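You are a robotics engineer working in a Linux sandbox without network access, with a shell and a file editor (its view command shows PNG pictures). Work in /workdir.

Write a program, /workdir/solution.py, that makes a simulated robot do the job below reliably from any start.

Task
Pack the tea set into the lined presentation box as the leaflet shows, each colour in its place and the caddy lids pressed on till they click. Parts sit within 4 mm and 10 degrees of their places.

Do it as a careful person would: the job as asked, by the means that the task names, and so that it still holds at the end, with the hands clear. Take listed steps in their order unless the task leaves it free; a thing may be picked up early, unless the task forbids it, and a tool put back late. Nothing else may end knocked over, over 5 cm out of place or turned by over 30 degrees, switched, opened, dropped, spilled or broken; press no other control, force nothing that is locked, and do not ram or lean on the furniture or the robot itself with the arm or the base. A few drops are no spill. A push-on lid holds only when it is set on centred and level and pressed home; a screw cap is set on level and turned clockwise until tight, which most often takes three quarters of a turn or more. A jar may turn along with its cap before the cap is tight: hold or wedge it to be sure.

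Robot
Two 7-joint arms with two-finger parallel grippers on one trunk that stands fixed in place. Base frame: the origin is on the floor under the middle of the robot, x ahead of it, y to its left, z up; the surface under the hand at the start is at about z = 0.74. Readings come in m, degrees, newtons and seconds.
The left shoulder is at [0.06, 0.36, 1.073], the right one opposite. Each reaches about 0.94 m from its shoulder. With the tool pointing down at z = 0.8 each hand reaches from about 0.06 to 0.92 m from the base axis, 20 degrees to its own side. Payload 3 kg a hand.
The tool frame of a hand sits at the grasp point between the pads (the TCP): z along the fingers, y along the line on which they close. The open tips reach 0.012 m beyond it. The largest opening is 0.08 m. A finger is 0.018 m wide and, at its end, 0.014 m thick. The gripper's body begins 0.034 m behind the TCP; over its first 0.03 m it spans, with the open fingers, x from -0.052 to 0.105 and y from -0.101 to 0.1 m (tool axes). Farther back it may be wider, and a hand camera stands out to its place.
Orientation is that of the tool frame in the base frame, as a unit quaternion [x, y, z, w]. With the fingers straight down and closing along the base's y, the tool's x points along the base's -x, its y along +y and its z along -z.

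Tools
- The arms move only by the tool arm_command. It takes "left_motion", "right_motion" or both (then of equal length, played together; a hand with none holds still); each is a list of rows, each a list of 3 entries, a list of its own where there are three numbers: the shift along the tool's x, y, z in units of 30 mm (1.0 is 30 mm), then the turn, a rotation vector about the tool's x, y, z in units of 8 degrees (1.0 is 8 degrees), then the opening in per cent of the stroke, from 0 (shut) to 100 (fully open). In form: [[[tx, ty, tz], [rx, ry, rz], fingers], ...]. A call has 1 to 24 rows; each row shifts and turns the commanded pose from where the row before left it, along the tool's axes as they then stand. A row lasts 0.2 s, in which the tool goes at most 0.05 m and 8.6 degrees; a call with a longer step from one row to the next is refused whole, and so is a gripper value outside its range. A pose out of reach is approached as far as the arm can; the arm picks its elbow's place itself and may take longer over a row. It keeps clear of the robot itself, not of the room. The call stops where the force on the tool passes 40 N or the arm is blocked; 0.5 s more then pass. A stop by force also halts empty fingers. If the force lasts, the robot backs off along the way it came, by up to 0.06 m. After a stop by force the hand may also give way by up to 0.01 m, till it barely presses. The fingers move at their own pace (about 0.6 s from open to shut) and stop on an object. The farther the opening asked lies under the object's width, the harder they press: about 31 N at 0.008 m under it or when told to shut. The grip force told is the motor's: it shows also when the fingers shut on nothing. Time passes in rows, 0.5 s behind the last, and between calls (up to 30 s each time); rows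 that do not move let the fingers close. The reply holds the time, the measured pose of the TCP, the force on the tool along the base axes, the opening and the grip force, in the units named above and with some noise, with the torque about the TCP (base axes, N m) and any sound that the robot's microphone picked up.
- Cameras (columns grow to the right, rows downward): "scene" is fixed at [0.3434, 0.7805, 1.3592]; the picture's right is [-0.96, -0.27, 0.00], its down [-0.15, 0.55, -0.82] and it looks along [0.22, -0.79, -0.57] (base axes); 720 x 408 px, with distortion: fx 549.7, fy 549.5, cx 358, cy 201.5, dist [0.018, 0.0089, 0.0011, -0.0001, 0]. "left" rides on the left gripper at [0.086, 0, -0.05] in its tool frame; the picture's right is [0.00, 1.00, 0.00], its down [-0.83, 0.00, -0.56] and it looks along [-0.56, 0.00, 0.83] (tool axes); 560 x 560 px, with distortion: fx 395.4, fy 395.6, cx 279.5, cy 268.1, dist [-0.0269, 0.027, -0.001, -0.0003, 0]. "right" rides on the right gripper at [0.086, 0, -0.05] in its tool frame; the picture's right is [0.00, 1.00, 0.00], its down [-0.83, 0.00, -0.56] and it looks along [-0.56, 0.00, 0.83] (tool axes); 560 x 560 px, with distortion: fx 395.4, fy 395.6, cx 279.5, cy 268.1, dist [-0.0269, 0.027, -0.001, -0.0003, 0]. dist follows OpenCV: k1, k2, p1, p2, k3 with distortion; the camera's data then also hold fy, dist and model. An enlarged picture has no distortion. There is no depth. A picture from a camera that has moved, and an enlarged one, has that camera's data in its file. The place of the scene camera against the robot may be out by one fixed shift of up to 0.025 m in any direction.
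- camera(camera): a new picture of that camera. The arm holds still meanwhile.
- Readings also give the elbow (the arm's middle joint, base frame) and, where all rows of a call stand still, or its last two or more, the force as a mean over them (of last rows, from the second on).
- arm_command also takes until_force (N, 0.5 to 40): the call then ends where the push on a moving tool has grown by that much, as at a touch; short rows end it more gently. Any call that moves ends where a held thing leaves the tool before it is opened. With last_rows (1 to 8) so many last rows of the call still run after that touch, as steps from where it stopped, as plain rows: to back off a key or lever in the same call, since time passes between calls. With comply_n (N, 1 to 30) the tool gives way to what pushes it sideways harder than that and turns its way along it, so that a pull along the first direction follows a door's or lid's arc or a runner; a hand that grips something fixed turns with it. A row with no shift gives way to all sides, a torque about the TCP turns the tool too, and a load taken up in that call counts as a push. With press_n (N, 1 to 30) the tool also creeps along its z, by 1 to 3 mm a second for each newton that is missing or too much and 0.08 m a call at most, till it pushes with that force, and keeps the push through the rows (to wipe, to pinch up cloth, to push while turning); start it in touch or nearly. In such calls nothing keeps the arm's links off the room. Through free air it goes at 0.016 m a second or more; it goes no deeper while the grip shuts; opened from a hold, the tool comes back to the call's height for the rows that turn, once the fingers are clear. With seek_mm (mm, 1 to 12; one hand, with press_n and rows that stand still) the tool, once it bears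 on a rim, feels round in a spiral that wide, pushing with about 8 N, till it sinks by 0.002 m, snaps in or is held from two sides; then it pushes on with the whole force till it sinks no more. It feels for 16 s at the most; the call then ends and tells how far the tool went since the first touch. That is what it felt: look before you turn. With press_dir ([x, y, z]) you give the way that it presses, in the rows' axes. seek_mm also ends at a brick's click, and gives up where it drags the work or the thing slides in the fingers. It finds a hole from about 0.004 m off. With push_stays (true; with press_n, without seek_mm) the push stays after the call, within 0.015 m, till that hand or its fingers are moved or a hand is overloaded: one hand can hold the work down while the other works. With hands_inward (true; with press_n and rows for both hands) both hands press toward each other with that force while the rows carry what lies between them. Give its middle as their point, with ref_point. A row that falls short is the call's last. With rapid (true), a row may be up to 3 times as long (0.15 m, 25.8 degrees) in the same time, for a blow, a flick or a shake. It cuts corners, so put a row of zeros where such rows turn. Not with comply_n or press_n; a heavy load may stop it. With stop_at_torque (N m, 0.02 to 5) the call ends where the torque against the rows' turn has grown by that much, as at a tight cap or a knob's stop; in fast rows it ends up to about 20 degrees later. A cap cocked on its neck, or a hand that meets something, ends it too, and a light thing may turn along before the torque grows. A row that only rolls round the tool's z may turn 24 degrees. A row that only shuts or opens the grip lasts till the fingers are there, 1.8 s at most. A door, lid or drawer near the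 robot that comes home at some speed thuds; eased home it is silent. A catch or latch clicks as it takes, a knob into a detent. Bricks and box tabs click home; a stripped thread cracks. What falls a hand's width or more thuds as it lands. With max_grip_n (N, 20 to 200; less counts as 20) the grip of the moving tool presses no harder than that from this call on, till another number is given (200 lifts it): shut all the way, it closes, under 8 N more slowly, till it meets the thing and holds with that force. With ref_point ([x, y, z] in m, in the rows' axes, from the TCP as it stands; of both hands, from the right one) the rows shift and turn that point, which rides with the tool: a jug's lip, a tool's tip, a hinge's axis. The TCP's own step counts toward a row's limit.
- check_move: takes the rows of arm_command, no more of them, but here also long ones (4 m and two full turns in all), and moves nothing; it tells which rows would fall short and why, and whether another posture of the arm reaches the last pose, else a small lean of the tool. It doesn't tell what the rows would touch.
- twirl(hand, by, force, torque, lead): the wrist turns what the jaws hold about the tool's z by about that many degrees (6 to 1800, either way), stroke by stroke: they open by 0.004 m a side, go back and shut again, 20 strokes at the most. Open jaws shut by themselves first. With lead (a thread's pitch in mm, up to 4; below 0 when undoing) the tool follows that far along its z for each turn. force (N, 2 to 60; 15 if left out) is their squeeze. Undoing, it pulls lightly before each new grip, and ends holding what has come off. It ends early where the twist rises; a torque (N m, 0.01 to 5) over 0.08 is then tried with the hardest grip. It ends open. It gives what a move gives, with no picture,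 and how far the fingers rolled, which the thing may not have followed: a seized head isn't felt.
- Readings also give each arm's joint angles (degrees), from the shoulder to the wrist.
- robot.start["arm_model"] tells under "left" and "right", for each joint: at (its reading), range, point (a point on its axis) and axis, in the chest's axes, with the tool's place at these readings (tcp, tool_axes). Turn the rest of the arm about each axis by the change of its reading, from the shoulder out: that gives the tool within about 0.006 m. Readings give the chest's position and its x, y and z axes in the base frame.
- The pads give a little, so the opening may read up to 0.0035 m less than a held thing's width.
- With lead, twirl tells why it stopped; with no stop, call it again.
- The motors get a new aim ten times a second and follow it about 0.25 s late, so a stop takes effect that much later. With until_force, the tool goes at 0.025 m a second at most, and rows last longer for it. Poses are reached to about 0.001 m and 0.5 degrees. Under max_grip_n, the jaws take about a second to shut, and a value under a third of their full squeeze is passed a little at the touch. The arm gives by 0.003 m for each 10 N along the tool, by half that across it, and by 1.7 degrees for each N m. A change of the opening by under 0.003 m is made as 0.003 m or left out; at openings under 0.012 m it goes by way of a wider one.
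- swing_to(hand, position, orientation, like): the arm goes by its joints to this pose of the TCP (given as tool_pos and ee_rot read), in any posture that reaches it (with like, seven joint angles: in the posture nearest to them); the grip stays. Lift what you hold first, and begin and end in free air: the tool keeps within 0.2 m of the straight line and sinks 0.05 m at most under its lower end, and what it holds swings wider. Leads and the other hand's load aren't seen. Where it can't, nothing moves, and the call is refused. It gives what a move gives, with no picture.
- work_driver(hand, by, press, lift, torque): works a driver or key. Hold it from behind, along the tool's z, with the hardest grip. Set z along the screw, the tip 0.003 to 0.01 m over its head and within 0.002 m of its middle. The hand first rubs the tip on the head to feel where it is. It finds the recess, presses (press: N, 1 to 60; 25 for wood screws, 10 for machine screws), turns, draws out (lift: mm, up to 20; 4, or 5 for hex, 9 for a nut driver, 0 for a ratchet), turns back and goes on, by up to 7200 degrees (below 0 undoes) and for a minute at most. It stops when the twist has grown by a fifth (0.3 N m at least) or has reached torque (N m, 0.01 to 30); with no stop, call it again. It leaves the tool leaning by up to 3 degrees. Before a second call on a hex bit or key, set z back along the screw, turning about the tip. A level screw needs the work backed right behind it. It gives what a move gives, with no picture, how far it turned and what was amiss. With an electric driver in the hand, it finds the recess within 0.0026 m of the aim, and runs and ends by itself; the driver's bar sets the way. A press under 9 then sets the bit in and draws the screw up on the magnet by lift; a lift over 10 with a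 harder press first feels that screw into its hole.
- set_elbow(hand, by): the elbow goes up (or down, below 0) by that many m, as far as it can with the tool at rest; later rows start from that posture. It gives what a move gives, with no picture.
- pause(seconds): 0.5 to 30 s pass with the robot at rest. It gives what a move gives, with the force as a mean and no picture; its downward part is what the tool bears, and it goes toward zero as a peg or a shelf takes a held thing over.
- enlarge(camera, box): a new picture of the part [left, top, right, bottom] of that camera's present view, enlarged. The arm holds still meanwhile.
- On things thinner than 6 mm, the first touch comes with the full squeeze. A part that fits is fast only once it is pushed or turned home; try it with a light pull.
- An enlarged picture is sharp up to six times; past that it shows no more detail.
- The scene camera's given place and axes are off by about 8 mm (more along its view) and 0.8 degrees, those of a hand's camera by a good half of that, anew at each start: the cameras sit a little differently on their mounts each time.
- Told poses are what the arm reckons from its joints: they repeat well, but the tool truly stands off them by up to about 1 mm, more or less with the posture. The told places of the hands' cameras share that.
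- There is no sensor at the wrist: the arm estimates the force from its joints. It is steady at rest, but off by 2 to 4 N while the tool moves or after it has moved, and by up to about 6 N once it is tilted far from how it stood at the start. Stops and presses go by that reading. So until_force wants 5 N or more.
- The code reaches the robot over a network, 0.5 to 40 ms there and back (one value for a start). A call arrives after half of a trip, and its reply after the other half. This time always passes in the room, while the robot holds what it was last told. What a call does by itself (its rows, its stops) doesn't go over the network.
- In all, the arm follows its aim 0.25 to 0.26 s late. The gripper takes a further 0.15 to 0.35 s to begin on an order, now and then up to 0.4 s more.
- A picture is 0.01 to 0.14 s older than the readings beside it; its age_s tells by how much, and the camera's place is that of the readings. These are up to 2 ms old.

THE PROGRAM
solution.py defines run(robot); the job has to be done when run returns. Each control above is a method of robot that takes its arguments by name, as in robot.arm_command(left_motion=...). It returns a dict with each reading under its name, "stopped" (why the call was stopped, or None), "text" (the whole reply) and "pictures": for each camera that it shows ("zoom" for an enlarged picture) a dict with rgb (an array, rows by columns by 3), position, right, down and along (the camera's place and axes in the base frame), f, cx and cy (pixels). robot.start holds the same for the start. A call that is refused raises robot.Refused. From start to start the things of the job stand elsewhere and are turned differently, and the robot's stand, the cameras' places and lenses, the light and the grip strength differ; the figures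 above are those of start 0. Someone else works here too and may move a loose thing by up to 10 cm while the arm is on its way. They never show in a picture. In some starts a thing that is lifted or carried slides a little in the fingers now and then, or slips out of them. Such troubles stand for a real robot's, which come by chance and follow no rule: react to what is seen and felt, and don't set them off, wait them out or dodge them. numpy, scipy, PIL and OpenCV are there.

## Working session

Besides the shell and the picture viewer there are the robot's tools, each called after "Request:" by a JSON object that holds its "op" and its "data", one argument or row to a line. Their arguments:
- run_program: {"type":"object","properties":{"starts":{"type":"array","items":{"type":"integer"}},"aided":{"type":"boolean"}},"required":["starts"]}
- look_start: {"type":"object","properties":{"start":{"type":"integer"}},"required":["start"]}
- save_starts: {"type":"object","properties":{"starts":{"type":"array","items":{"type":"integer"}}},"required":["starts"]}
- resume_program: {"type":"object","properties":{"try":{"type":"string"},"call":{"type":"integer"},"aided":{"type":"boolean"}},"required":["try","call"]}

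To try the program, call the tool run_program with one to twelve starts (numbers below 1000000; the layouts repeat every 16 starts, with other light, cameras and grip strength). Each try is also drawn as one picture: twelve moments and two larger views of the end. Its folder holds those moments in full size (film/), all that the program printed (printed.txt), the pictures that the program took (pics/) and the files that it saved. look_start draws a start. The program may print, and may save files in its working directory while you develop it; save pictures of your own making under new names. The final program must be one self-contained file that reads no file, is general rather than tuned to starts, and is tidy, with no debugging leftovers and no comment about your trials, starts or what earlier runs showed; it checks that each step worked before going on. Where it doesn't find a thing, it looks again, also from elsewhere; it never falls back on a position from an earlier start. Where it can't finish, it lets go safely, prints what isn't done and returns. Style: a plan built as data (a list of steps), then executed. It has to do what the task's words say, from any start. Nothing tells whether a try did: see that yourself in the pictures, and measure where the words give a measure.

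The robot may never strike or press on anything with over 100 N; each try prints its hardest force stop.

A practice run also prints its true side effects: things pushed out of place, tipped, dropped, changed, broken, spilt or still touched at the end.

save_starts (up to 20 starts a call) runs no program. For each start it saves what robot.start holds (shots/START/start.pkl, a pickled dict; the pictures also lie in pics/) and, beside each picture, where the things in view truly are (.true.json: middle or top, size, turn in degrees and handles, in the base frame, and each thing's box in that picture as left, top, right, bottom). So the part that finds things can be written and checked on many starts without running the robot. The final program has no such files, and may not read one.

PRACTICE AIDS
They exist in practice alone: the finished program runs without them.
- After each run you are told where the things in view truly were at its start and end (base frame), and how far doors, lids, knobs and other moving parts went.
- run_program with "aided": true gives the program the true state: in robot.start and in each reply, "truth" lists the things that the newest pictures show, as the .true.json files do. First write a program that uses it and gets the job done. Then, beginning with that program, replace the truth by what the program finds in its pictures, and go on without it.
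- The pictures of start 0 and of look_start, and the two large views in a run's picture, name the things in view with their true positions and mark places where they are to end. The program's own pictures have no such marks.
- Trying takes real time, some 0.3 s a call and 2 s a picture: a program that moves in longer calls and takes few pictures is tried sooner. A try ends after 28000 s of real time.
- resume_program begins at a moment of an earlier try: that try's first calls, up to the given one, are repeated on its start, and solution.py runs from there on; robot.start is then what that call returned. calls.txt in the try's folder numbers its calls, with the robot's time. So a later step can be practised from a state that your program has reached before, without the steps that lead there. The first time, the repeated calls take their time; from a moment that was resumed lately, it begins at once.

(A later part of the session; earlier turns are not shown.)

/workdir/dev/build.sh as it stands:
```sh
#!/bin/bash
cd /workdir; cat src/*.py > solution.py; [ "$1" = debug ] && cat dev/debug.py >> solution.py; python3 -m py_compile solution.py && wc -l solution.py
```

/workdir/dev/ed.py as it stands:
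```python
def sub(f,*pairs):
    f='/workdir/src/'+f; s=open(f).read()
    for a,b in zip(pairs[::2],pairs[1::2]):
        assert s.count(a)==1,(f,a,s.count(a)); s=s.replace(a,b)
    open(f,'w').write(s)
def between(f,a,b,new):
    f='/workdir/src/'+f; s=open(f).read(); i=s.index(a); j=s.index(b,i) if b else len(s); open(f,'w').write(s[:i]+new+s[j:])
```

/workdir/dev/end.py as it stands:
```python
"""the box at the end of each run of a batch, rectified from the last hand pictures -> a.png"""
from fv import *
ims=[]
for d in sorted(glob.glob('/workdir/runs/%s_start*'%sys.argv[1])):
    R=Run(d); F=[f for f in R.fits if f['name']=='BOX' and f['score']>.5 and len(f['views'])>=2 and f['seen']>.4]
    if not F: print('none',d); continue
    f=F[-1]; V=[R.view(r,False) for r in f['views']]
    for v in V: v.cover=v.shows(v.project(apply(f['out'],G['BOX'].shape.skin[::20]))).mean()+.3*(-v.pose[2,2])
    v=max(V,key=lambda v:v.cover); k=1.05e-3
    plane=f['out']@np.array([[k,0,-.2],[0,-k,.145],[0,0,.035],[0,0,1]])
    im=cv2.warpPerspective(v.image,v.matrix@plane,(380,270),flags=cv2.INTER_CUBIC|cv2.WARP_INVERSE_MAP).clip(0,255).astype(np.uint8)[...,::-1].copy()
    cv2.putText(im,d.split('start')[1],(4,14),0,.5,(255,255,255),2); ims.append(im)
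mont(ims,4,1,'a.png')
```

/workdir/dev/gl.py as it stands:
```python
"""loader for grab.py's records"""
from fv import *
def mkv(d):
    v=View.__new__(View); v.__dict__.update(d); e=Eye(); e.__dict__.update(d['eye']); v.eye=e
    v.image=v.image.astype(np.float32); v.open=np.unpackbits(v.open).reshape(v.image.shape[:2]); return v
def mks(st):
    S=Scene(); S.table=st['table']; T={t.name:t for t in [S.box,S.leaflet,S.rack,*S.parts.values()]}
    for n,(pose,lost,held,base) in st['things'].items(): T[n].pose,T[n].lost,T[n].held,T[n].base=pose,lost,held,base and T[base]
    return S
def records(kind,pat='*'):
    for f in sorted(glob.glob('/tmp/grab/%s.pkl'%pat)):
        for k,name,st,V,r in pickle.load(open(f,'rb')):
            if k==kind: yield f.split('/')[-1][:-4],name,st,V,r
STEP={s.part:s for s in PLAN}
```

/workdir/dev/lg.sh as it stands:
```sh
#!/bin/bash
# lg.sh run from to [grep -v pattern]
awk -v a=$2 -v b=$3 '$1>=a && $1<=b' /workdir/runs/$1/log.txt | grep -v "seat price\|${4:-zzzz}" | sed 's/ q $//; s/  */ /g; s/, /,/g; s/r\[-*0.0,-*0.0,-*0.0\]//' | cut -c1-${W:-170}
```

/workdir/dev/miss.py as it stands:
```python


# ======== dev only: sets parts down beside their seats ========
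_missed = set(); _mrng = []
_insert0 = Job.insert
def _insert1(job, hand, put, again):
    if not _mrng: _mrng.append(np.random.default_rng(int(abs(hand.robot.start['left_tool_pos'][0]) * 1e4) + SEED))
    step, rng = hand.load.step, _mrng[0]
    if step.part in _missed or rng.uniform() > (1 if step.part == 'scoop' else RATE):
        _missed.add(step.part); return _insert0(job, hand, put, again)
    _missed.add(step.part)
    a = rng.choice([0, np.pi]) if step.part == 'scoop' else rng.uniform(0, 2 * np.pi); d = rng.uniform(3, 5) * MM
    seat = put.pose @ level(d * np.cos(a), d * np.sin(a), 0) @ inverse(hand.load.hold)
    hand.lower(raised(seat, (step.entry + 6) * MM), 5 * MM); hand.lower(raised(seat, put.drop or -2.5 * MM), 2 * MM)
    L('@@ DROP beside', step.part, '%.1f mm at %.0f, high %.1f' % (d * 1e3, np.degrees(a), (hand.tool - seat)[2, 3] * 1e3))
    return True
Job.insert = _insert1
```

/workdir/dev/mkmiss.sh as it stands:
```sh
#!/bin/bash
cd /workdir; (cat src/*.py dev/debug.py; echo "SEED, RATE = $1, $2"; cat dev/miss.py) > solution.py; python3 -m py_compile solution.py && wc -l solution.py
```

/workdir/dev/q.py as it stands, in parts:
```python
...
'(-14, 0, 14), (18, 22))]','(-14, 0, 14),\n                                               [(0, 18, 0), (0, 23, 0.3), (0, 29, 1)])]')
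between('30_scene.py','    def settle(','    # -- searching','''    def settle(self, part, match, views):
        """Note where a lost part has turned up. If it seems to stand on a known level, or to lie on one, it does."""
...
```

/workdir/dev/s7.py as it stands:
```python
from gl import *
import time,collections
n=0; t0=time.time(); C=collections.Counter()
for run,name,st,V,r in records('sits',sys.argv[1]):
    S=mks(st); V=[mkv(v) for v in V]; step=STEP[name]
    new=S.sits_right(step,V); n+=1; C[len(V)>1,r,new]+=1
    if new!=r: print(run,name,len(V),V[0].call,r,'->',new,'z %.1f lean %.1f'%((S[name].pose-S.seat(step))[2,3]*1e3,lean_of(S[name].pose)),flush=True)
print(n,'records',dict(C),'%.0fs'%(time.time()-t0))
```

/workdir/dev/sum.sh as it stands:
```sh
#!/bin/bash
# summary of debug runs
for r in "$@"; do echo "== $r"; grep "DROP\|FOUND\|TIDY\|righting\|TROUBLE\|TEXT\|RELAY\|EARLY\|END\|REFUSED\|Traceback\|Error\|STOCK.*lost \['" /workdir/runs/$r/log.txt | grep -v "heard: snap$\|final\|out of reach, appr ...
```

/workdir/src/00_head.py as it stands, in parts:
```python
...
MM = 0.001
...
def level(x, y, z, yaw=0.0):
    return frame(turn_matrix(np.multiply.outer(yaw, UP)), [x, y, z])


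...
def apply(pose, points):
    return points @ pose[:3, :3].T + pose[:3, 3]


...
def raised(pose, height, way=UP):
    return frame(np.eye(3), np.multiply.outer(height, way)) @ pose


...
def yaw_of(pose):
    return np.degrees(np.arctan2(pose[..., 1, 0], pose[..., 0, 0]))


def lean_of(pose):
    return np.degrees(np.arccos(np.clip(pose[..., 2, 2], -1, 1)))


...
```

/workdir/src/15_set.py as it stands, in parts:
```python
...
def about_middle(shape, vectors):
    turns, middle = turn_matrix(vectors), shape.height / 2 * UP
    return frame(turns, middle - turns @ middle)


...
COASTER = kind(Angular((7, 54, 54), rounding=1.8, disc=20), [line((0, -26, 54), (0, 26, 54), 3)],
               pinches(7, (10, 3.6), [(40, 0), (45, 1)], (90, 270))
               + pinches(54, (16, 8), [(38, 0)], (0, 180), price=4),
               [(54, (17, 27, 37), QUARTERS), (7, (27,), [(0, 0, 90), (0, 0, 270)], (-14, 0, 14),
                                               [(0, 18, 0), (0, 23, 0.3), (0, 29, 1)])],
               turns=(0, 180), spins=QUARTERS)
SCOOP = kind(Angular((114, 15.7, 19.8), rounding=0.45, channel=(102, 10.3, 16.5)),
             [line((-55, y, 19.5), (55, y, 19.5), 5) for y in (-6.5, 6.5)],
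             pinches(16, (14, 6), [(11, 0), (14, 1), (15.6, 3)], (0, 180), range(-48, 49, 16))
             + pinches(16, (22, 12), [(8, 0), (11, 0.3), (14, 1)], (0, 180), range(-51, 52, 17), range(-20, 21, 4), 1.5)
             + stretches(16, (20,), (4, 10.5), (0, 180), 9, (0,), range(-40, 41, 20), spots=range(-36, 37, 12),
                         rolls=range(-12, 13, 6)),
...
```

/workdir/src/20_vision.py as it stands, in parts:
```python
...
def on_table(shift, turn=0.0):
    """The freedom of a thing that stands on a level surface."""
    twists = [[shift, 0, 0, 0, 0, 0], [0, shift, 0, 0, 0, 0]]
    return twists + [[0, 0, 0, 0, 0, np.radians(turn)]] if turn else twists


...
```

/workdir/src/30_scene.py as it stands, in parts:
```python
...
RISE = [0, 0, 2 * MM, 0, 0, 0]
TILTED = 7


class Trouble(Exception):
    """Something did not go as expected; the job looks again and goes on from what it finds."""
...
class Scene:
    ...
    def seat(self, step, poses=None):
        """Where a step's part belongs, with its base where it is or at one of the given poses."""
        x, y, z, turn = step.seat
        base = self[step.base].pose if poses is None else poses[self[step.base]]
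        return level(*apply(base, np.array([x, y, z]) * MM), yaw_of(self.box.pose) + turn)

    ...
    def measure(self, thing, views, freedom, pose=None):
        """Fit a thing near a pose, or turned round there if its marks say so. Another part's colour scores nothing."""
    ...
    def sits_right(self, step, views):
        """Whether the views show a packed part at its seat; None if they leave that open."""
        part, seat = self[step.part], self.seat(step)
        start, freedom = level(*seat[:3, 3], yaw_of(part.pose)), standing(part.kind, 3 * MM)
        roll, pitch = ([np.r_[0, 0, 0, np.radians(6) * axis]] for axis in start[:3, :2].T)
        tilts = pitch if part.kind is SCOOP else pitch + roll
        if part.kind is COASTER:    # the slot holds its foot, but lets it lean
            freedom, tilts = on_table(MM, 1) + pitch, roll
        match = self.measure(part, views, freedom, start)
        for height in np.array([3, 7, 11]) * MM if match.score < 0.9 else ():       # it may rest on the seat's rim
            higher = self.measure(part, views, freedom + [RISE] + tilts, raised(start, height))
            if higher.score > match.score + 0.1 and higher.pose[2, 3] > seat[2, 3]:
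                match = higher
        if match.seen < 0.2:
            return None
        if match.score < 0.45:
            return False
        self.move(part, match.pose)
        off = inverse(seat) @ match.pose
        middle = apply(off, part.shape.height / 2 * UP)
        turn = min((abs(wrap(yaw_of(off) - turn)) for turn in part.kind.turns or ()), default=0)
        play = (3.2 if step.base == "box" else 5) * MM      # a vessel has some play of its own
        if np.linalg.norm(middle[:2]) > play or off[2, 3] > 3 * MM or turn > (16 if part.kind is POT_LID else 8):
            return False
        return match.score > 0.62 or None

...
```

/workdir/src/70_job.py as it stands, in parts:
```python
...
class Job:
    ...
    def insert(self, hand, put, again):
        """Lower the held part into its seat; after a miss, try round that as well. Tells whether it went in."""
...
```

Request:
{"op": "run_program", "data": {
  "starts": [102,1,4,9]
}}

```text
start 102: the program ran to its end; ended at 905 s after 467 calls; force stops 0; side effects: none; picture: runs/033_start102/film.png
truly, at the start (base frame, m): lined presentation box middle [0.517, -0.06, 0.759], turned 170.0 degrees; tasting cup middle [0.673, 0.186, 0.754], turned 179.0 degrees; tasting cup middle [0.598, 0.149, 0.754], turned -173.0 degrees; tasting cup middle [0.509, 0.169, 0.754], turned 5.0 degrees; tasting cup middle [0.593, 0.222, 0.754], turned 165.0 degrees; tasting cup middle [0.78, -0.038, 0.754], turned -92.0 degrees; tasting cup middle [0.383, 0.176, 0.754], turned 37.0 degrees; little teapot middle [0.847, 0.235, 0.765], turned 55.0 degrees; little teapot lid middle [0.818, 0.042, 0.754], turned 76.0 degrees; sharing pitcher middle [0.77, 0.134, 0.764], turned -12.0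 degrees; tea strainer middle [0.85, -0.09, 0.75], turned 90.0 degrees; sample caddy middle [0.545, -0.308, 0.765], turned 124.0 degrees; sample caddy middle [0.931, -0.357, 0.765], turned 51.0 degrees; cup coaster middle [0.815, -0.262, 0.772], turned -112.0 degrees; cup coaster middle [0.805, -0.285, 0.772], turned -112.0 degrees; cup coaster middle [0.796, -0.309, 0.772], turned -112.0 degrees
truly, at the end (base frame, m): lined presentation box middle [0.517, -0.06, 0.759], turned 170.0 degrees; tasting cup middle [0.646, -0.072, 0.764], turned -172.0 degrees; tasting cup middle [0.582, -0.06, 0.764], turned -129.0 degrees; tasting cup middle [0.519, -0.048, 0.764], turned -20.0 degrees; tasting cup middle [0.656, -0.011, 0.764], turned 135.0 degrees; tasting cup middle [0.595, 0.001, 0.764], turned -47.0 degrees; tasting cup middle [0.53, 0.014, 0.764], turned -2.0 degrees; little teapot middle [0.538, -0.129, 0.775], turned 170.0 degrees; little teapot lid middle [0.53, -0.129, 0.804], turned 170.0 degrees; sharing pitcher middle [0.444, -0.112, 0.774], turned 79.0 degrees; tea strainer middle [0.443, -0.113, 0.796], turned -110.0 degrees; sample caddy middle [0.635, -0.147, 0.775], turned 84.0 degrees; sample caddy middle [0.377, -0.099, 0.775], turned -100.0 degrees; cup coaster middle [0.457, -0.041, 0.777], turned 170.0 degrees; cup coaster middle [0.384, -0.027, 0.777], turned 169.0 degrees; cup coaster middle [0.432, -0.036, 0.777], turned 170.0 degrees
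the scoop does not sit right
the scoop did not go in
The tea set is packed.

start 1: the program ran to its end; ended at 830 s after 406 calls; force stops 0; side effects: none; picture: runs/033_start1/film.png
truly, at the start (base frame, m): lined presentation box middle [0.691, 0.045, 0.759], turned -90.0 degrees; tasting cup middle [0.522, 0.086, 0.754], turned 163.0 degrees; tasting cup middle [0.499, 0.341, 0.754], turned -54.0 degrees; tasting cup middle [0.704, 0.351, 0.754], turned 114.0 degrees; tasting cup middle [0.462, 0.185, 0.754], turned -92.0 degrees; tasting cup middle [0.786, 0.268, 0.754], turned -27.0 degrees; tasting cup middle [0.489, -0.053, 0.754], turned -126.0 degrees; little teapot middle [0.9, 0.34, 0.765], turned 135.0 degrees; little teapot lid middle [0.573, 0.297, 0.754], turned -94.0 degrees; sharing pitcher middle [0.847, 0.149, 0.764], turned 173.0 degrees; tea strainer middle [0.905, -0.248, 0.75], turned 47.0 degrees; sample caddy middle [0.618, -0.22, 0.765], turned -74.0 degrees; sample caddy middle [0.474, -0.277, 0.765], turned -169.0 degrees; cup coaster middle [0.769, -0.222, 0.772], turned -102.0 degrees; cup coaster middle [0.763, -0.246, 0.772], turned -102.0 degrees; cup coaster middle [0.758, -0.271, 0.772], turned -102.0 degrees
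truly, at the end (base frame, m): lined presentation box middle [0.691, 0.045, 0.759], turned -90.0 degrees; tasting cup middle [0.68, 0.171, 0.764], turned -108.0 degrees; tasting cup middle [0.678, 0.11, 0.764], turned 175.0 degrees; tasting cup middle [0.677, 0.044, 0.764], turned 123.0 degrees; tasting cup middle [0.619, 0.172, 0.765], turned -133.0 degrees; tasting cup middle [0.617, 0.108, 0.764], turned -93.0 degrees; tasting cup middle [0.618, 0.046, 0.764], turned -136.0 degrees; little teapot middle [0.755, 0.079, 0.775], turned -90.0 degrees; little teapot lid middle [0.756, 0.072, 0.804], turned -90.0 degrees; sharing pitcher middle [0.754, -0.016, 0.774], turned 177.0 degrees; tea strainer middle [0.755, -0.017, 0.796], turned 62.0 degrees; sample caddy middle [0.757, 0.176, 0.775], turned -91.0 degrees; sample caddy middle [0.755, -0.086, 0.775], turned -110.0 degrees; cup coaster middle [0.682, -0.042, 0.777], turned -90.0 degrees; cup coaster middle [0.681, -0.092, 0.783], turned -92.0 degrees; cup coaster middle [0.682, -0.066, 0.777], turned 90.0 degrees
the green lid did not click
the coaster 1 needs another grasp
the scoop does not sit right
The tea set is packed.

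start 4: the program ran to its end; ended at 1590 s after 770 calls; force stops 0; side effects: none; picture: runs/033_start4/film.png
truly, at the start (base frame, m): lined presentation box middle [0.68, 0.05, 0.759], turned -90.0 degrees; tasting cup middle [0.646, 0.36, 0.754], turned 33.0 degrees; tasting cup middle [0.432, 0.247, 0.754], turned -170.0 degrees; tasting cup middle [0.732, 0.35, 0.754], turned -136.0 degrees; tasting cup middle [0.522, 0.269, 0.754], turned 161.0 degrees; tasting cup middle [0.838, 0.199, 0.754], turned 70.0 degrees; tasting cup middle [0.457, 0.082, 0.754], turned -158.0 degrees; little teapot middle [0.834, 0.305, 0.765], turned -75.0 degrees; little teapot lid middle [0.939, 0.351, 0.754], turned -95.0 degrees; sharing pitcher middle [0.845, 0.097, 0.764], turned 7.0 degrees; tea strainer middle [0.84, -0.009, 0.75], turned 99.0 degrees; sample caddy middle [0.7, -0.244, 0.765], turned -176.0 degrees; sample caddy middle [0.81, -0.315, 0.765], turned 179.0 degrees; cup coaster middle [0.781, -0.171, 0.772], turned -87.0 degrees; cup coaster middle [0.782, -0.196, 0.772], turned -87.0 degrees; cup coaster middle [0.784, -0.221, 0.772], turned -87.0 degrees
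truly, at the end (base frame, m): lined presentation box middle [0.68, 0.051, 0.759], turned -90.0 degrees; tasting cup middle [0.667, 0.177, 0.764], turned -57.0 degrees; tasting cup middle [0.668, 0.115, 0.764], turned -96.0 degrees; tasting cup middle [0.668, 0.051, 0.764], turned -67.0 degrees; tasting cup middle [0.606, 0.178, 0.764], turned 122.0 degrees; tasting cup middle [0.606, 0.114, 0.764], turned 55.0 degrees; tasting cup middle [0.607, 0.051, 0.764], turned -162.0 degrees; little teapot middle [0.743, 0.088, 0.775], turned -90.0 degrees; little teapot lid middle [0.743, 0.081, 0.804], turned -91.0 degrees; sharing pitcher middle [0.745, -0.012, 0.774], turned -178.0 degrees; tea strainer middle [0.744, -0.011, 0.796], turned -35.0 degrees; sample caddy middle [0.744, 0.181, 0.775], turned -175.0 degrees; sample caddy middle [0.745, -0.08, 0.775], turned -170.0 degrees; cup coaster middle [0.672, -0.086, 0.777], turned -90.0 degrees; cup coaster middle [0.671, -0.012, 0.777], turned 90.0 degrees; cup coaster middle [0.782, -0.221, 0.772], turned -87.0 degrees
the pot lid is not where it was
the coaster 1 does not sit right
the coaster 2 does not sit right
the coaster 3 did not go in
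the coaster 3 did not go in
the coaster 3 did not go in
the coaster 3 did not go in
the coaster 3 did not go in
the coaster 3 did not go in
the coaster 3 did not go in
the scoop needs another grasp
the scoop does not sit right
there is no way to take the coaster 2
there is no way to take the coaster 2
Not done: coaster 2, coaster 3

start 9: the program ran to its end; ended at 698 s after 362 calls; force stops 0; side effects: none; picture: runs/033_start9/film.png
truly, at the start (base frame, m): lined presentation box middle [0.63, 0.1, 0.759], turned -90.0 degrees; tasting cup middle [0.786, 0.153, 0.754], turned -27.0 degrees; tasting cup middle [0.384, 0.188, 0.754], turned 96.0 degrees; tasting cup middle [0.64, 0.398, 0.754], turned 132.0 degrees; tasting cup middle [0.409, 0.098, 0.754], turned -78.0 degrees; tasting cup middle [0.534, 0.335, 0.754], turned -140.0 degrees; tasting cup middle [0.69, 0.316, 0.754], turned -109.0 degrees; little teapot middle [0.826, 0.4, 0.765], turned 57.0 degrees; little teapot lid middle [0.462, 0.176, 0.754], turned -111.0 degrees; sharing pitcher middle [0.795, 0.251, 0.764], turned 165.0 degrees; tea strainer middle [0.858, -0.186, 0.75], turned -116.0 degrees; sample caddy middle [0.476, 0.02, 0.765], turned -88.0 degrees; sample caddy middle [0.511, -0.153, 0.765], turned -167.0 degrees; cup coaster middle [0.722, -0.146, 0.772], turned -98.0 degrees; cup coaster middle [0.719, -0.171, 0.772], turned -98.0 degrees; cup coaster middle [0.715, -0.196, 0.772], turned -98.0 degrees
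truly, at the end (base frame, m): lined presentation box middle [0.63, 0.1, 0.759], turned -90.0 degrees; tasting cup middle [0.617, 0.228, 0.764], turned -146.0 degrees; tasting cup middle [0.619, 0.164, 0.764], turned 67.0 degrees; tasting cup middle [0.618, 0.1, 0.764], turned 132.0 degrees; tasting cup middle [0.555, 0.228, 0.764], turned -118.0 degrees; tasting cup middle [0.557, 0.1, 0.764], turned -158.0 degrees; little teapot middle [0.695, 0.135, 0.775], turned -90.0 degrees; little teapot lid middle [0.696, 0.128, 0.804], turned -88.0 degrees; sharing pitcher middle [0.694, 0.038, 0.774], turned 180.0 degrees; tea strainer middle [0.695, 0.038, 0.796], turned -116.0 degrees; sample caddy middle [0.694, 0.23, 0.775], turned -48.0 degrees; sample caddy middle [0.695, -0.031, 0.775], turned -108.0 degrees; cup coaster middle [0.622, 0.039, 0.777], turned -90.0 degrees; cup coaster middle [0.621, -0.037, 0.777], turned -90.0 degrees; cup coaster middle [0.622, -0.012, 0.777], turned -90.0 degrees; cup coaster middle [0.619, 0.013, 0.784], turned 91.0 degrees
the scoop does not sit right
The tea set is packed.
```

```bash
cd /workdir; N=40 W=120 dev/sum.sh 033_start102 033_start1 033_start9 | grep -v RELAY; N=30 W=120 dev/sum.sh 033_start4 | grep -v RELAY;  python3 dev/end.py 033
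```

```text
== 033_start102
  99  209.7 @@ DROP beside pot lid 3.5 mm at 45, high -0.3
 149  305.9 @@ DROP beside red lid 4.2 mm at 318, high 5.7
 167  336.9 @@ DROP beside green lid 4.8 mm at 87, high 6.0
 226  448.1 @@ DROP beside blue cup 3.7 mm at 322, high 2.8
 254  497.9 @@ DROP beside black cup 4.0 mm at 124, high 0.8
 298  589.6 @@ DROP beside coaster 3 3.1 mm at 308, high 13.9
 326  645.9 @@ DROP beside scoop 5.0 mm at 0, high 4.8
 336  662.4 !! TROUBLE the scoop does not sit right
 343  674.0   righting Put price 0.2 0.0s
 355  694.2 STOCK 0s table 0.74 lost ['scoop'] box [0.5169, -0.0609, 0.74]
 364  711.6 == FOUND scoop [0.5854, 0.1802, 0.7499] lean 0
 412  807.6 !! TROUBLE the scoop did not go in
 467  905.4 END real 862 cpu 115
== 033_start1
  50  105.7 @@ DROP beside pitcher 4.2 mm at 312, high 11.2
 111  229.4 @@ DROP beside red caddy 4.0 mm at 40, high 13.8
 126  255.9 @@ DROP beside green caddy 4.9 mm at 221, high 14.2
 141  284.4 @@ DROP beside red lid 5.0 mm at 26, high 5.6
 168  335.2 @@ DROP beside green lid 3.1 mm at 102, high 4.5
 183  364.6 !! TROUBLE the green lid did not click
 200  399.4 @@ DROP beside green cup 3.2 mm at 348, high 4.8
 213  422.8 @@ DROP beside white cup 4.2 mm at 166, high 1.3
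 253  502.4 @@ DROP beside pink cup 4.3 mm at 213, high 1.9
 267  525.1 @@ DROP beside black cup 4.3 mm at 346, high 3.2
 274  540.9 !! TROUBLE the coaster 1 needs another grasp
 299  593.1 @@ DROP beside coaster 4 4.2 mm at 251, high 13.9
 340  679.4 @@ DROP beside scoop 3.1 mm at 180, high 6.4
 349  693.2 !! TROUBLE the scoop does not sit right
 356  706.7   righting Put price 0.2 0.0s
 368  728.5 STOCK 0s table 0.74 lost ['scoop'] box [0.6911, 0.0457, 0.7405]
 377  744.1 == FOUND scoop [0.4344, -0.0453, 0.7499] lean 0
 406  830.0 END real 776 cpu 123
== 033_start9
 188  365.7 @@ DROP beside white cup 3.0 mm at 290, high 0.4
 215  412.3 @@ DROP beside blue cup 3.9 mm at 60, high 2.2
 255  489.2 @@ DROP beside scoop 4.9 mm at 0, high 14.5
 264  502.9 !! TROUBLE the scoop does not sit right
 264  502.9 == TIDY scoop right direct price 3.3 [0.552, -0.001, 0.779] [90.0, 2.0, 0.0] open 22.0  0.4s
 302  581.2 @@ DROP beside coaster 2 4.3 mm at 280, high 13.9
 362  698.0 END real 641 cpu 74
== 033_start4
  62  132.8 @@ DROP beside teapot 4.5 mm at 197, high 0.8
 114  243.8 !! TROUBLE the pot lid is not where it was
 122  257.2 STOCK 0s table 0.74 lost ['pot lid'] box [0.6797, 0.0498, 0.7398]
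 132  277.1 == FOUND pot lid [0.8904, 0.3674, 0.7535] lean 0
 185  394.1 @@ DROP beside green caddy 3.8 mm at 178, high 13.9
 319  652.3 @@ DROP beside coaster 1 4.3 mm at 358, high 13.9
 328  666.5 !! TROUBLE the coaster 1 does not sit right
 335  680.2 STOCK 0s table 0.74 lost ['coaster 1'] box [0.6797, 0.0498, 0.7398]
 345  729.6 == FOUND coaster 1 [0.6712, -0.0372, 0.7684] lean 88
 352  762.9   righting Pick price 5.5 0.0s
 365  794.0   righting Put price 2.8 0.0s
 385  839.2 @@ DROP beside coaster 2 4.1 mm at 147, high 14.2
 395  854.2 !! TROUBLE the coaster 2 does not sit right
 401  863.7 STOCK 0s table 0.74 lost ['coaster 2'] box [0.6797, 0.0499, 0.7398]
 411  913.1 == FOUND coaster 2 [0.6733, -0.0614, 0.7686] lean 88
 469 1015.4 !! TROUBLE the coaster 3 did not go in
 493 1057.4 !! TROUBLE the coaster 3 did not go in
 517 1097.9 !! TROUBLE the coaster 3 did not go in
 541 1139.0 !! TROUBLE the coaster 3 did not go in
 596 1218.0 !! TROUBLE the coaster 3 did not go in
 621 1259.7 !! TROUBLE the coaster 3 did not go in
 666 1325.9 !! TROUBLE the coaster 3 did not go in
 692 1374.0 !! TROUBLE the scoop needs another grasp
 715 1422.9 @@ DROP beside scoop 3.4 mm at 180, high 7.8
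 725 1438.2 !! TROUBLE the scoop does not sit right
```

View /workdir/dev/a.png

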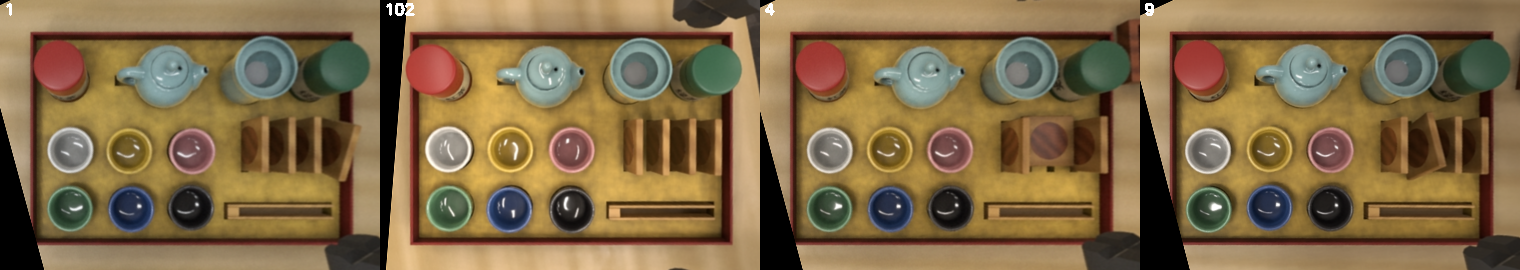

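```bash
cd /workdir; cat dev/end.py; ls -la a.png; mv a.png dev/a.png
```

```text
"""the box at the end of each run of a batch, rectified from the last hand pictures -> a.png"""
from fv import *
ims=[]
for d in sorted(glob.glob('/workdir/runs/%s_start*'%sys.argv[1])):
    R=Run(d); F=[f for f in R.fits if f['name']=='BOX' and f['score']>.5 and len(f['views'])>=2 and f['seen']>.4]
    if not F: print('none',d); continue
    f=F[-1]; V=[R.view(r,False) for r in f['views']]
    for v in V: v.cover=v.shows(v.project(apply(f['out'],G['BOX'].shape.skin[::20]))).mean()+.3*(-v.pose[2,2])
    v=max(V,key=lambda v:v.cover); k=1.05e-3
    plane=f['out']@np.array([[k,0,-.2],[0,-k,.145],[0,0,.035],[0,0,1]])
    im=cv2.warpPerspective(v.image,v.matrix@plane,(380,270),flags=cv2.INTER_CUBIC|cv2.WARP_INVERSE_MAP).clip(0,255).astype(np.uint8)[...,::-1].copy()
    cv2.putText(im,d.split('start')[1],(4,14),0,.5,(255,255,255),2); ims.append(im)
mont(ims,4,1,'a.png')
-rw-r--r-- 1 agent agent 586112 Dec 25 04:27 a.png
```

View /workdir/dev/a.png

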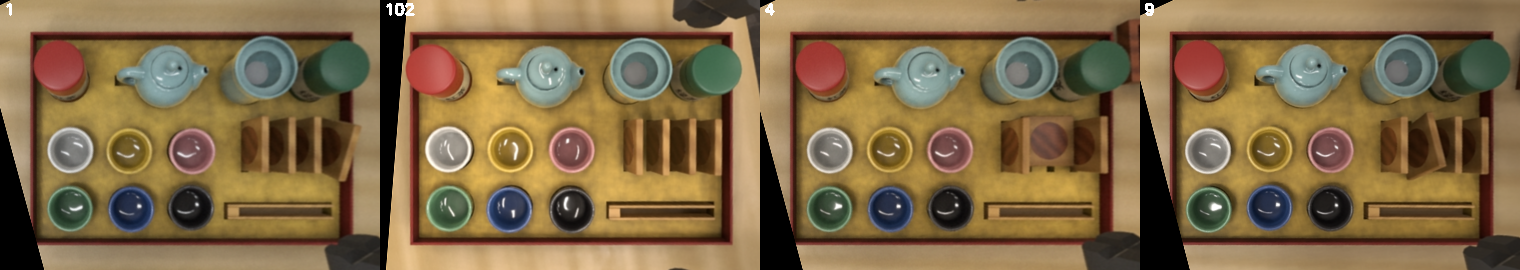

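```bash
cd /workdir/dev; export OMP_NUM_THREADS=1 OPENBLAS_NUM_THREADS=1; cat grab.py; (python3 grab.py 033_start1 >/dev/null 2>&1 & python3 grab.py 033_start9 >/dev/null 2>&1; wait); W=130 ./lg.sh 033_start1 299 304 "move\|BOX"; W=130 ./lg.sh 033_start9 302 308 "move\|BOX"
```

```text
"""grab.py RUN...: replays runs and stores every sits_right / measure_held call (compactly) in /tmp/grab/RUN.pkl"""
from replay import *
os.makedirs('/tmp/grab',exist_ok=True)
for run in sys.argv[1:]:
    out=[]; cache={}
    def hook(G):
        S=G['Scene']; sr,mh=S.sits_right,S.measure_held
        def state(s): return dict(table=s.table,things={t.name:(t.pose,t.lost,t.held,t.base and t.base.name) for t in [s.box,s.leaflet,s.rack,*s.parts.values()]})
        def pk(v):
            im=cache.setdefault(v.call,v.image.round().astype(np.uint8))
            return dict(v.__dict__,image=im,open=np.packbits(v.open),eye=dict(v.eye.__dict__))
        def f(s,step,views):
            st=state(s); r=sr(s,step,views); out.append(('sits',step.part,st,[pk(v) for v in views],r)); return r
        def g(s,thing,view,hold):
            r=mh(s,thing,view,hold); out.append(('held',thing.name,state(s),[pk(view)],(hold,r))); return r
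        S.sits_right,S.measure_held=f,g
    replay(run,10**6,hook); pickle.dump(out,open('/tmp/grab/%s.pkl'%run,'wb')); print(run,len(out),flush=True)
 299 593.1 r feel n12 STOP z 76.9 err [-0.3,0.9,16.4] 0.3deg w 6.2 F [0.3,-0.8,1.5]
 299 593.1 @@ DROP beside coaster 4 4.2 mm at 251,high 13.9
 302 596.1 fit COASTER pic [302] score 0.68 seen 1.00 d[-0.6,0.3,0.0] r[-0.0,0.3,-0.1]
 302 596.1 fit COASTER pic [302] score 0.75 seen 1.00 d[-0.5,0.5,1.7] r[-3.3,0.4,-0.3]
 302 596.1 fit COASTER pic [302] score 0.74 seen 1.00 d[-0.4,0.1,0.5] r[0.2,0.6,-0.5]
 302 596.1 fit COASTER pic [302] score 0.74 seen 1.00 d[-0.4,-0.4,-1.7] r[1.7,0.7,-0.4]
 302 596.1 == CHOOSE coaster 3 right direct price 7.2 [0.759,-0.27,0.795] [-102.0,-0.0,0.0] open 70.0 2.0s
 302 581.2 r feel n12 STOP z 73.5 err [0.5,0.4,16.4] 0.1deg w 53.1 F [-0.4,-0.1,1.1]
 302 581.2 @@ DROP beside coaster 2 4.3 mm at 280,high 13.9
 305 584.8 fit COASTER pic [305] score 0.35 seen 1.00 d[0.2,1.8,0.0] r[0.0,-1.7,-0.2]
 305 584.8 fit COASTER pic [305] score 0.46 seen 1.00 d[0.2,-0.1,-0.0] r[-3.7,-0.5,-0.3]
 305 584.8 fit COASTER pic [305] score 0.42 seen 1.00 d[0.3,0.2,0.8] r[-5.7,-1.4,-0.2]
 305 584.8 fit COASTER pic [305] score 0.43 seen 1.00 d[-0.4,0.3,0.8] r[-4.9,0.3,0.4]
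```

```bash
cd /workdir/dev; export OMP_NUM_THREADS=1 OPENBLAS_NUM_THREADS=1; cat > s8.py <<'E'
from gl import *
import collections
T=collections.defaultdict(list)
for run,name,st,V,r in records('sits',sys.argv[1]):
    if 'coaster' not in name: continue
    S=mks(st); V=[mkv(v) for v in V]; step=STEP[name]; part,seat=S[name],S.seat(step)
    start=level(*seat[:3,3],yaw_of(part.pose)); roll,pitch=([np.r_[0,0,0,np.radians(6)*axis]] for axis in start[:3,:2].T)
    freedom=on_table(MM,1)+pitch
    m=S.measure(part,V,freedom,start)
    hs=[S.measure(part,V,freedom+[RISE]+roll,raised(start,7*MM)@about_middle(part.shape,[a,0,0])) for a in (-16,16)]
    h=max(hs,key=lambda h:h.score)
    bad=(run,name) in (('033_start1','coaster 4'),('033_start9','coaster 2'))
    if bad: print(run,name,len(V),V[0].call,r,'level %.2f seen %.2f'%(m.score,m.seen),'cocked %.2f z %.1f lean %.1f'%(h.score,(apply(h.pose,[0,0,.027])[2]-seat[2,3]-.027)*1e3,lean_of(h.pose)),flush=True)
    else: T[len(V)>1].append((m.score,h.score-m.score))
for k,v in sorted(T.items()): v=np.array(v); print(k,len(v),'score',np.percentile(v[:,0],[0,10,50]).round(2),'gain',np.percentile(v[:,1],[50,90,100]).round(2))
E
python3 s8.py '033*' > /tmp/a1.txt & python3 s8.py '032*'; wait; cat /tmp/a1.txt
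```

```text
False 48 score [0.72 0.81 0.86] gain [-0.12 -0.03  0.03]
True 48 score [0.74 0.79 0.83] gain [-0.25 -0.17 -0.14]
033_start1 coaster 4 1 302 True level 0.68 seen 1.00 cocked 0.85 z 7.3 lean 16.3
033_start1 coaster 4 3 393 False level 0.43 seen 2.82 cocked 0.89 z 6.3 lean 16.3
033_start1 coaster 4 3 401 None level 0.57 seen 3.00 cocked 0.81 z 6.7 lean 17.4
033_start9 coaster 2 1 305 None level 0.35 seen 1.00 cocked 0.80 z 7.7 lean 16.7
033_start9 coaster 2 3 308 None level 0.55 seen 3.00 cocked 0.67 z 7.4 lean 15.6
033_start9 coaster 2 3 344 None level 0.46 seen 2.92 cocked 0.85 z 6.8 lean 17.3
033_start9 coaster 2 3 357 None level 0.55 seen 3.00 cocked 0.67 z 7.2 lean 15.9
False 6 score [0.82 0.85 0.9 ] gain [-0.09 -0.03 -0.01]
True 6 score [0.8  0.82 0.87] gain [-0.25 -0.22 -0.21]
```

```bash
cd /workdir && python3 - <<'E'
import sys; sys.path.insert(0,'dev')
from ed import *
between('30_scene.py','        roll, pitch = ([np.r_','            if higher.score > match.score + 0.1','''        roll, pitch = ([np.r_[0, 0, 0, np.radians(6) * axis]] for axis in start[:3, :2].T)
        tilts, perches = pitch if part.kind is SCOOP else pitch + roll, PERCHES
        if part.kind is COASTER:    # the slot holds its foot, but lets it lean
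            freedom, tilts, perches = on_table(MM, 1) + pitch, roll, PERCHES + COCKED
        match = self.measure(part, views, freedom, start)
        for height, angle in perches if match.score < 0.9 else ():
            perch = raised(start, height * MM) @ about_middle(part.shape, [angle, 0, 0])
            higher = self.measure(part, views, freedom + [RISE] + tilts, perch)
''')
sub('30_scene.py','''TILTED = 7
''','''TILTED = 7
# Ways in which a part may rest on the rim of its seat: (mm too high, roll)
PERCHES, COCKED = [(3, 0), (7, 0), (11, 0)], [(7, -16), (7, 16)]
''')
E
cd dev; export OMP_NUM_THREADS=1 OPENBLAS_NUM_THREADS=1; ./build.sh debug; (python3 s7.py '033*' > /tmp/a1.txt 2>&1 &  python3 s7.py '032*' > /tmp/a2.txt 2>&1; wait); tail -n 20 /tmp/a1.txt;  tail -n 20 /tmp/a2.txt
```

```text
2476 solution.py
033_start1 coaster 4 1 302 True -> False z 8.4 lean 16.3
033_start1 coaster 4 3 401 None -> False z 7.9 lean 17.4
033_start9 coaster 2 1 305 None -> False z 8.8 lean 16.7
033_start9 coaster 2 3 308 None -> False z 8.4 lean 15.6
033_start9 coaster 2 3 344 None -> False z 8.0 lean 17.3
033_start9 coaster 2 3 357 None -> False z 8.2 lean 15.9
83 records {(False, np.True_, np.True_): 39, (False, False, False): 3, (True, np.True_, np.True_): 30, (False, None, None): 1, (False, np.True_, False): 1, (True, False, False): 3, (True, None, False): 4, (False, None, False): 1, (True, None, None): 1} 21s
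032_start102 scoop 3 362 True -> False z 7.8 lean 6.8
032_start102 scoop 3 369 True -> False z 7.6 lean 6.8
437 records {(False, np.True_, np.True_): 251, (True, np.True_, np.True_): 181, (False, False, False): 1, (True, np.True_, False): 2, (True, None, None): 2} 68s
```

```bash
cd /workdir/dev; sed -i "s/rng.uniform() > (1 if step.part == 'scoop' else RATE)/rng.uniform() > (0.4 if 'coaster' in step.part else RATE)/; s/if step.part == 'scoop' else rng.uniform(0, 2 \* np.pi)/if step.part == 'scoop' else rng.choice([1, -1]) * np.pi \/ 2 if 'coaster' in step.part else rng.uniform(0, 2 * np.pi)/" miss.py; sed -i "s#'a.png'#'/workdir/dev/a.png'#" end.py; ./mkmiss.sh 2 0.15
```

```text
2494 solution.py
```

Request:
{"op": "run_program", "data": {
  "starts": [9,12,14,7]
}}

```text
start 9: the program ran to its end; ended at 674 s after 351 calls; force stops 0; side effects: none; picture: runs/034_start9/film.png
truly, at the start (base frame, m): lined presentation box middle [0.63, 0.1, 0.759], turned -90.0 degrees; tasting cup middle [0.786, 0.153, 0.754], turned -27.0 degrees; tasting cup middle [0.384, 0.188, 0.754], turned 96.0 degrees; tasting cup middle [0.64, 0.398, 0.754], turned 132.0 degrees; tasting cup middle [0.409, 0.098, 0.754], turned -78.0 degrees; tasting cup middle [0.534, 0.335, 0.754], turned -140.0 degrees; tasting cup middle [0.69, 0.316, 0.754], turned -109.0 degrees; little teapot middle [0.826, 0.4, 0.765], turned 57.0 degrees; little teapot lid middle [0.462, 0.176, 0.754], turned -111.0 degrees; sharing pitcher middle [0.795, 0.251, 0.764], turned 165.0 degrees; tea strainer middle [0.858, -0.186, 0.75], turned -116.0 degrees; sample caddy middle [0.476, 0.02, 0.765], turned -88.0 degrees; sample caddy middle [0.511, -0.153, 0.765], turned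 -167.0 degrees; cup coaster middle [0.722, -0.146, 0.772], turned -98.0 degrees; cup coaster middle [0.719, -0.171, 0.772], turned -98.0 degrees; cup coaster middle [0.715, -0.196, 0.772], turned -98.0 degrees
truly, at the end (base frame, m): lined presentation box middle [0.63, 0.1, 0.759], turned -90.0 degrees; tasting cup middle [0.618, 0.228, 0.764], turned -146.0 degrees; tasting cup middle [0.619, 0.164, 0.764], turned 66.0 degrees; tasting cup middle [0.62, 0.099, 0.764], turned 122.0 degrees; tasting cup middle [0.556, 0.227, 0.764], turned -117.0 degrees; tasting cup middle [0.557, 0.163, 0.764], turned -85.0 degrees; tasting cup middle [0.557, 0.101, 0.764], turned -173.0 degrees; little teapot middle [0.696, 0.133, 0.776], turned -90.0 degrees; little teapot lid middle [0.696, 0.125, 0.805], turned -89.0 degrees; sharing pitcher middle [0.694, 0.037, 0.774], turned -179.0 degrees; tea strainer middle [0.695, 0.037, 0.796], turned -116.0 degrees; sample caddy middle [0.694, 0.231, 0.775], turned -48.0 degrees; sample caddy middle [0.694, -0.031, 0.775], turned -106.0 degrees; cup coaster middle [0.621, 0.038, 0.777], turned -90.0 degrees; sample caddy lid middle [0.694, 0.231, 0.803], turned -18.0 degrees; sample caddy lid middle [0.694, -0.032, 0.804], turned 40.0 degrees
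the coaster 1 does not sit right
The tea set is packed.

start 12: the program ran to its end; ended at 796 s after 416 calls; force stops 0; side effects: none; picture: runs/034_start12/film.png
truly, at the start (base frame, m): lined presentation box middle [0.63, 0.0, 0.759], turned -90.0 degrees; tasting cup middle [0.502, 0.267, 0.754], turned -40.0 degrees; tasting cup middle [0.459, 0.074, 0.754], turned -174.0 degrees; tasting cup middle [0.944, 0.287, 0.754], turned 158.0 degrees; tasting cup middle [0.589, 0.321, 0.754], turned 36.0 degrees; tasting cup middle [0.584, 0.231, 0.754], turned -118.0 degrees; tasting cup middle [0.672, 0.234, 0.754], turned 77.0 degrees; little teapot middle [0.794, 0.202, 0.765], turned -93.0 degrees; little teapot lid middle [0.812, 0.119, 0.754], turned -175.0 degrees; sharing pitcher middle [0.785, -0.147, 0.764], turned 99.0 degrees; tea strainer middle [0.796, -0.004, 0.75], turned 80.0 degrees; sample caddy middle [0.42, -0.01, 0.765], turned 52.0 degrees; sample caddy middle [0.411, -0.317, 0.765], turned -62.0 degrees; cup coaster middle [0.656, -0.267, 0.772], turned -104.0 degrees; cup coaster middle [0.65, -0.292, 0.772], turned -104.0 degrees; cup coaster middle [0.644, -0.316, 0.772], turned -104.0 degrees
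truly, at the end (base frame, m): lined presentation box middle [0.63, 0.0, 0.759], turned -90.0 degrees; tasting cup middle [0.618, 0.128, 0.764], turned -130.0 degrees; tasting cup middle [0.618, 0.063, 0.764], turned 175.0 degrees; tasting cup middle [0.617, -0.001, 0.764], turned -86.0 degrees; tasting cup middle [0.556, 0.128, 0.764], turned 16.0 degrees; tasting cup middle [0.556, 0.064, 0.764], turned -129.0 degrees; tasting cup middle [0.557, 0.0, 0.764], turned 62.0 degrees; little teapot middle [0.695, 0.033, 0.776], turned -91.0 degrees; little teapot lid middle [0.694, 0.025, 0.805], turned -92.0 degrees; sharing pitcher middle [0.692, -0.061, 0.774], turned -178.0 degrees; tea strainer middle [0.691, -0.06, 0.796], turned -55.0 degrees; sample caddy middle [0.695, 0.131, 0.775], turned 72.0 degrees; sample caddy middle [0.695, -0.131, 0.775], turned -27.0 degrees; cup coaster middle [0.622, -0.062, 0.777], turned -90.0 degrees; cup coaster middle [0.622, -0.087, 0.777], turned -90.0 degrees; cup coaster middle [0.623, -0.137, 0.777], turned 90.0 degrees
the green caddy does not sit right
the coaster 1 needs another grasp
the coaster 4 does not sit right
The tea set is packed.

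start 14: the program ran to its end; ended at 922 s after 420 calls; force stops 0; side effects: none; picture: runs/034_start14/film.png
truly, at the start (base frame, m): lined presentation box middle [0.629, -0.042, 0.759], turned -88.0 degrees; tasting cup middle [0.9, 0.225, 0.754], turned -108.0 degrees; tasting cup middle [0.455, 0.079, 0.754], turned 102.0 degrees; tasting cup middle [0.382, 0.257, 0.754], turned 27.0 degrees; tasting cup middle [0.571, 0.178, 0.754], turned -89.0 degrees; tasting cup middle [0.655, 0.178, 0.754], turned 142.0 degrees; tasting cup middle [0.374, 0.127, 0.754], turned -45.0 degrees; little teapot middle [0.76, 0.236, 0.765], turned -28.0 degrees; little teapot lid middle [0.644, 0.253, 0.754], turned -17.0 degrees; sharing pitcher middle [0.797, 0.009, 0.764], turned 179.0 degrees; tea strainer middle [0.79, -0.107, 0.75], turned 90.0 degrees; sample caddy middle [0.574, -0.333, 0.765], turned 112.0 degrees; sample caddy middle [0.496, -0.321, 0.765], turned -62.0 degrees; cup coaster middle [0.735, -0.304, 0.772], turned -92.0 degrees; cup coaster middle [0.734, -0.329, 0.772], turned -92.0 degrees; cup coaster middle [0.734, -0.354, 0.772], turned -92.0 degrees
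truly, at the end (base frame, m): lined presentation box middle [0.629, -0.042, 0.759], turned -88.0 degrees; tasting cup middle [0.617, -0.042, 0.764], turned 19.0 degrees; tasting cup middle [0.554, -0.046, 0.764], turned -94.0 degrees; little teapot middle [0.692, -0.006, 0.775], turned -88.0 degrees; little teapot lid middle [0.691, -0.012, 0.804], turned -88.0 degrees; sharing pitcher middle [0.695, -0.103, 0.774], turned -178.0 degrees; tea strainer middle [0.694, -0.103, 0.796], turned 90.0 degrees; sample caddy middle [0.688, 0.092, 0.775], turned 55.0 degrees; sample caddy middle [0.697, -0.17, 0.775], turned -62.0 degrees; cup coaster middle [0.622, -0.104, 0.777], turned -88.0 degrees; cup coaster middle [0.625, -0.18, 0.777], turned 91.0 degrees; cup coaster middle [0.623, -0.129, 0.777], turned 92.0 degrees; cup coaster middle [0.624, -0.154, 0.777], turned 92.0 degrees; bamboo tea scoop middle [0.553, -0.143, 0.76], turned -88.0 degrees; sample caddy lid middle [0.688, 0.092, 0.804], turned -129.0 degrees; sample caddy lid middle [0.697, -0.17, 0.804], turned -30.0 degrees
the coaster 1 needs another grasp
the coaster 1 needs another grasp
the coaster 1 needs another grasp
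the coaster 2 needs another grasp
the coaster 2 does not sit right
the coaster 4 does not sit right
there is no way to take the coaster 4
The tea set is packed.

start 7: the program ran to its end; ended at 801 s after 367 calls; force stops 0; side effects: none; picture: runs/034_start7/film.png
truly, at the start (base frame, m): lined presentation box middle [0.632, -0.1, 0.759], turned -90.0 degrees; tasting cup middle [0.333, 0.086, 0.754], turned 46.0 degrees; tasting cup middle [0.586, 0.146, 0.754], turned -45.0 degrees; tasting cup middle [0.404, -0.011, 0.754], turned 11.0 degrees; tasting cup middle [0.475, 0.111, 0.754], turned 180.0 degrees; tasting cup middle [0.696, 0.122, 0.754], turned 116.0 degrees; tasting cup middle [0.46, -0.09, 0.754], turned -24.0 degrees; little teapot middle [0.837, 0.189, 0.765], turned 51.0 degrees; little teapot lid middle [0.782, 0.056, 0.754], turned -159.0 degrees; sharing pitcher middle [0.797, -0.03, 0.764], turned -73.0 degrees; tea strainer middle [0.465, -0.251, 0.75], turned 18.0 degrees; sample caddy middle [0.526, -0.386, 0.765], turned 170.0 degrees; sample caddy middle [0.391, -0.366, 0.765], turned -73.0 degrees; cup coaster middle [0.663, -0.31, 0.772], turned -81.0 degrees; cup coaster middle [0.667, -0.334, 0.772], turned -81.0 degrees; cup coaster middle [0.671, -0.359, 0.772], turned -81.0 degrees
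truly, at the end (base frame, m): lined presentation box middle [0.632, -0.1, 0.759], turned -90.0 degrees; tasting cup middle [0.618, -0.034, 0.764], turned -124.0 degrees; tasting cup middle [0.622, -0.102, 0.765], turned 11.0 degrees; tasting cup middle [0.557, 0.027, 0.764], turned 140.0 degrees; tasting cup middle [0.558, -0.037, 0.764], turned 51.0 degrees; tasting cup middle [0.559, -0.102, 0.764], turned -33.0 degrees; little teapot middle [0.697, -0.065, 0.776], turned -90.0 degrees; little teapot lid middle [0.696, -0.073, 0.805], turned -86.0 degrees; sharing pitcher middle [0.696, -0.162, 0.774], turned -179.0 degrees; tea strainer middle [0.695, -0.162, 0.796], turned -7.0 degrees; sample caddy middle [0.695, 0.032, 0.775], turned 170.0 degrees; sample caddy middle [0.697, -0.23, 0.775], turned -21.0 degrees; cup coaster middle [0.625, -0.162, 0.777], turned -90.0 degrees; cup coaster middle [0.625, -0.237, 0.777], turned -90.0 degrees; cup coaster middle [0.625, -0.212, 0.777], turned 90.0 degrees; cup coaster middle [0.625, -0.187, 0.777], turned 91.0 degrees
the coaster 3 does not sit right
there is no way to take the coaster 3
The tea set is packed.
```

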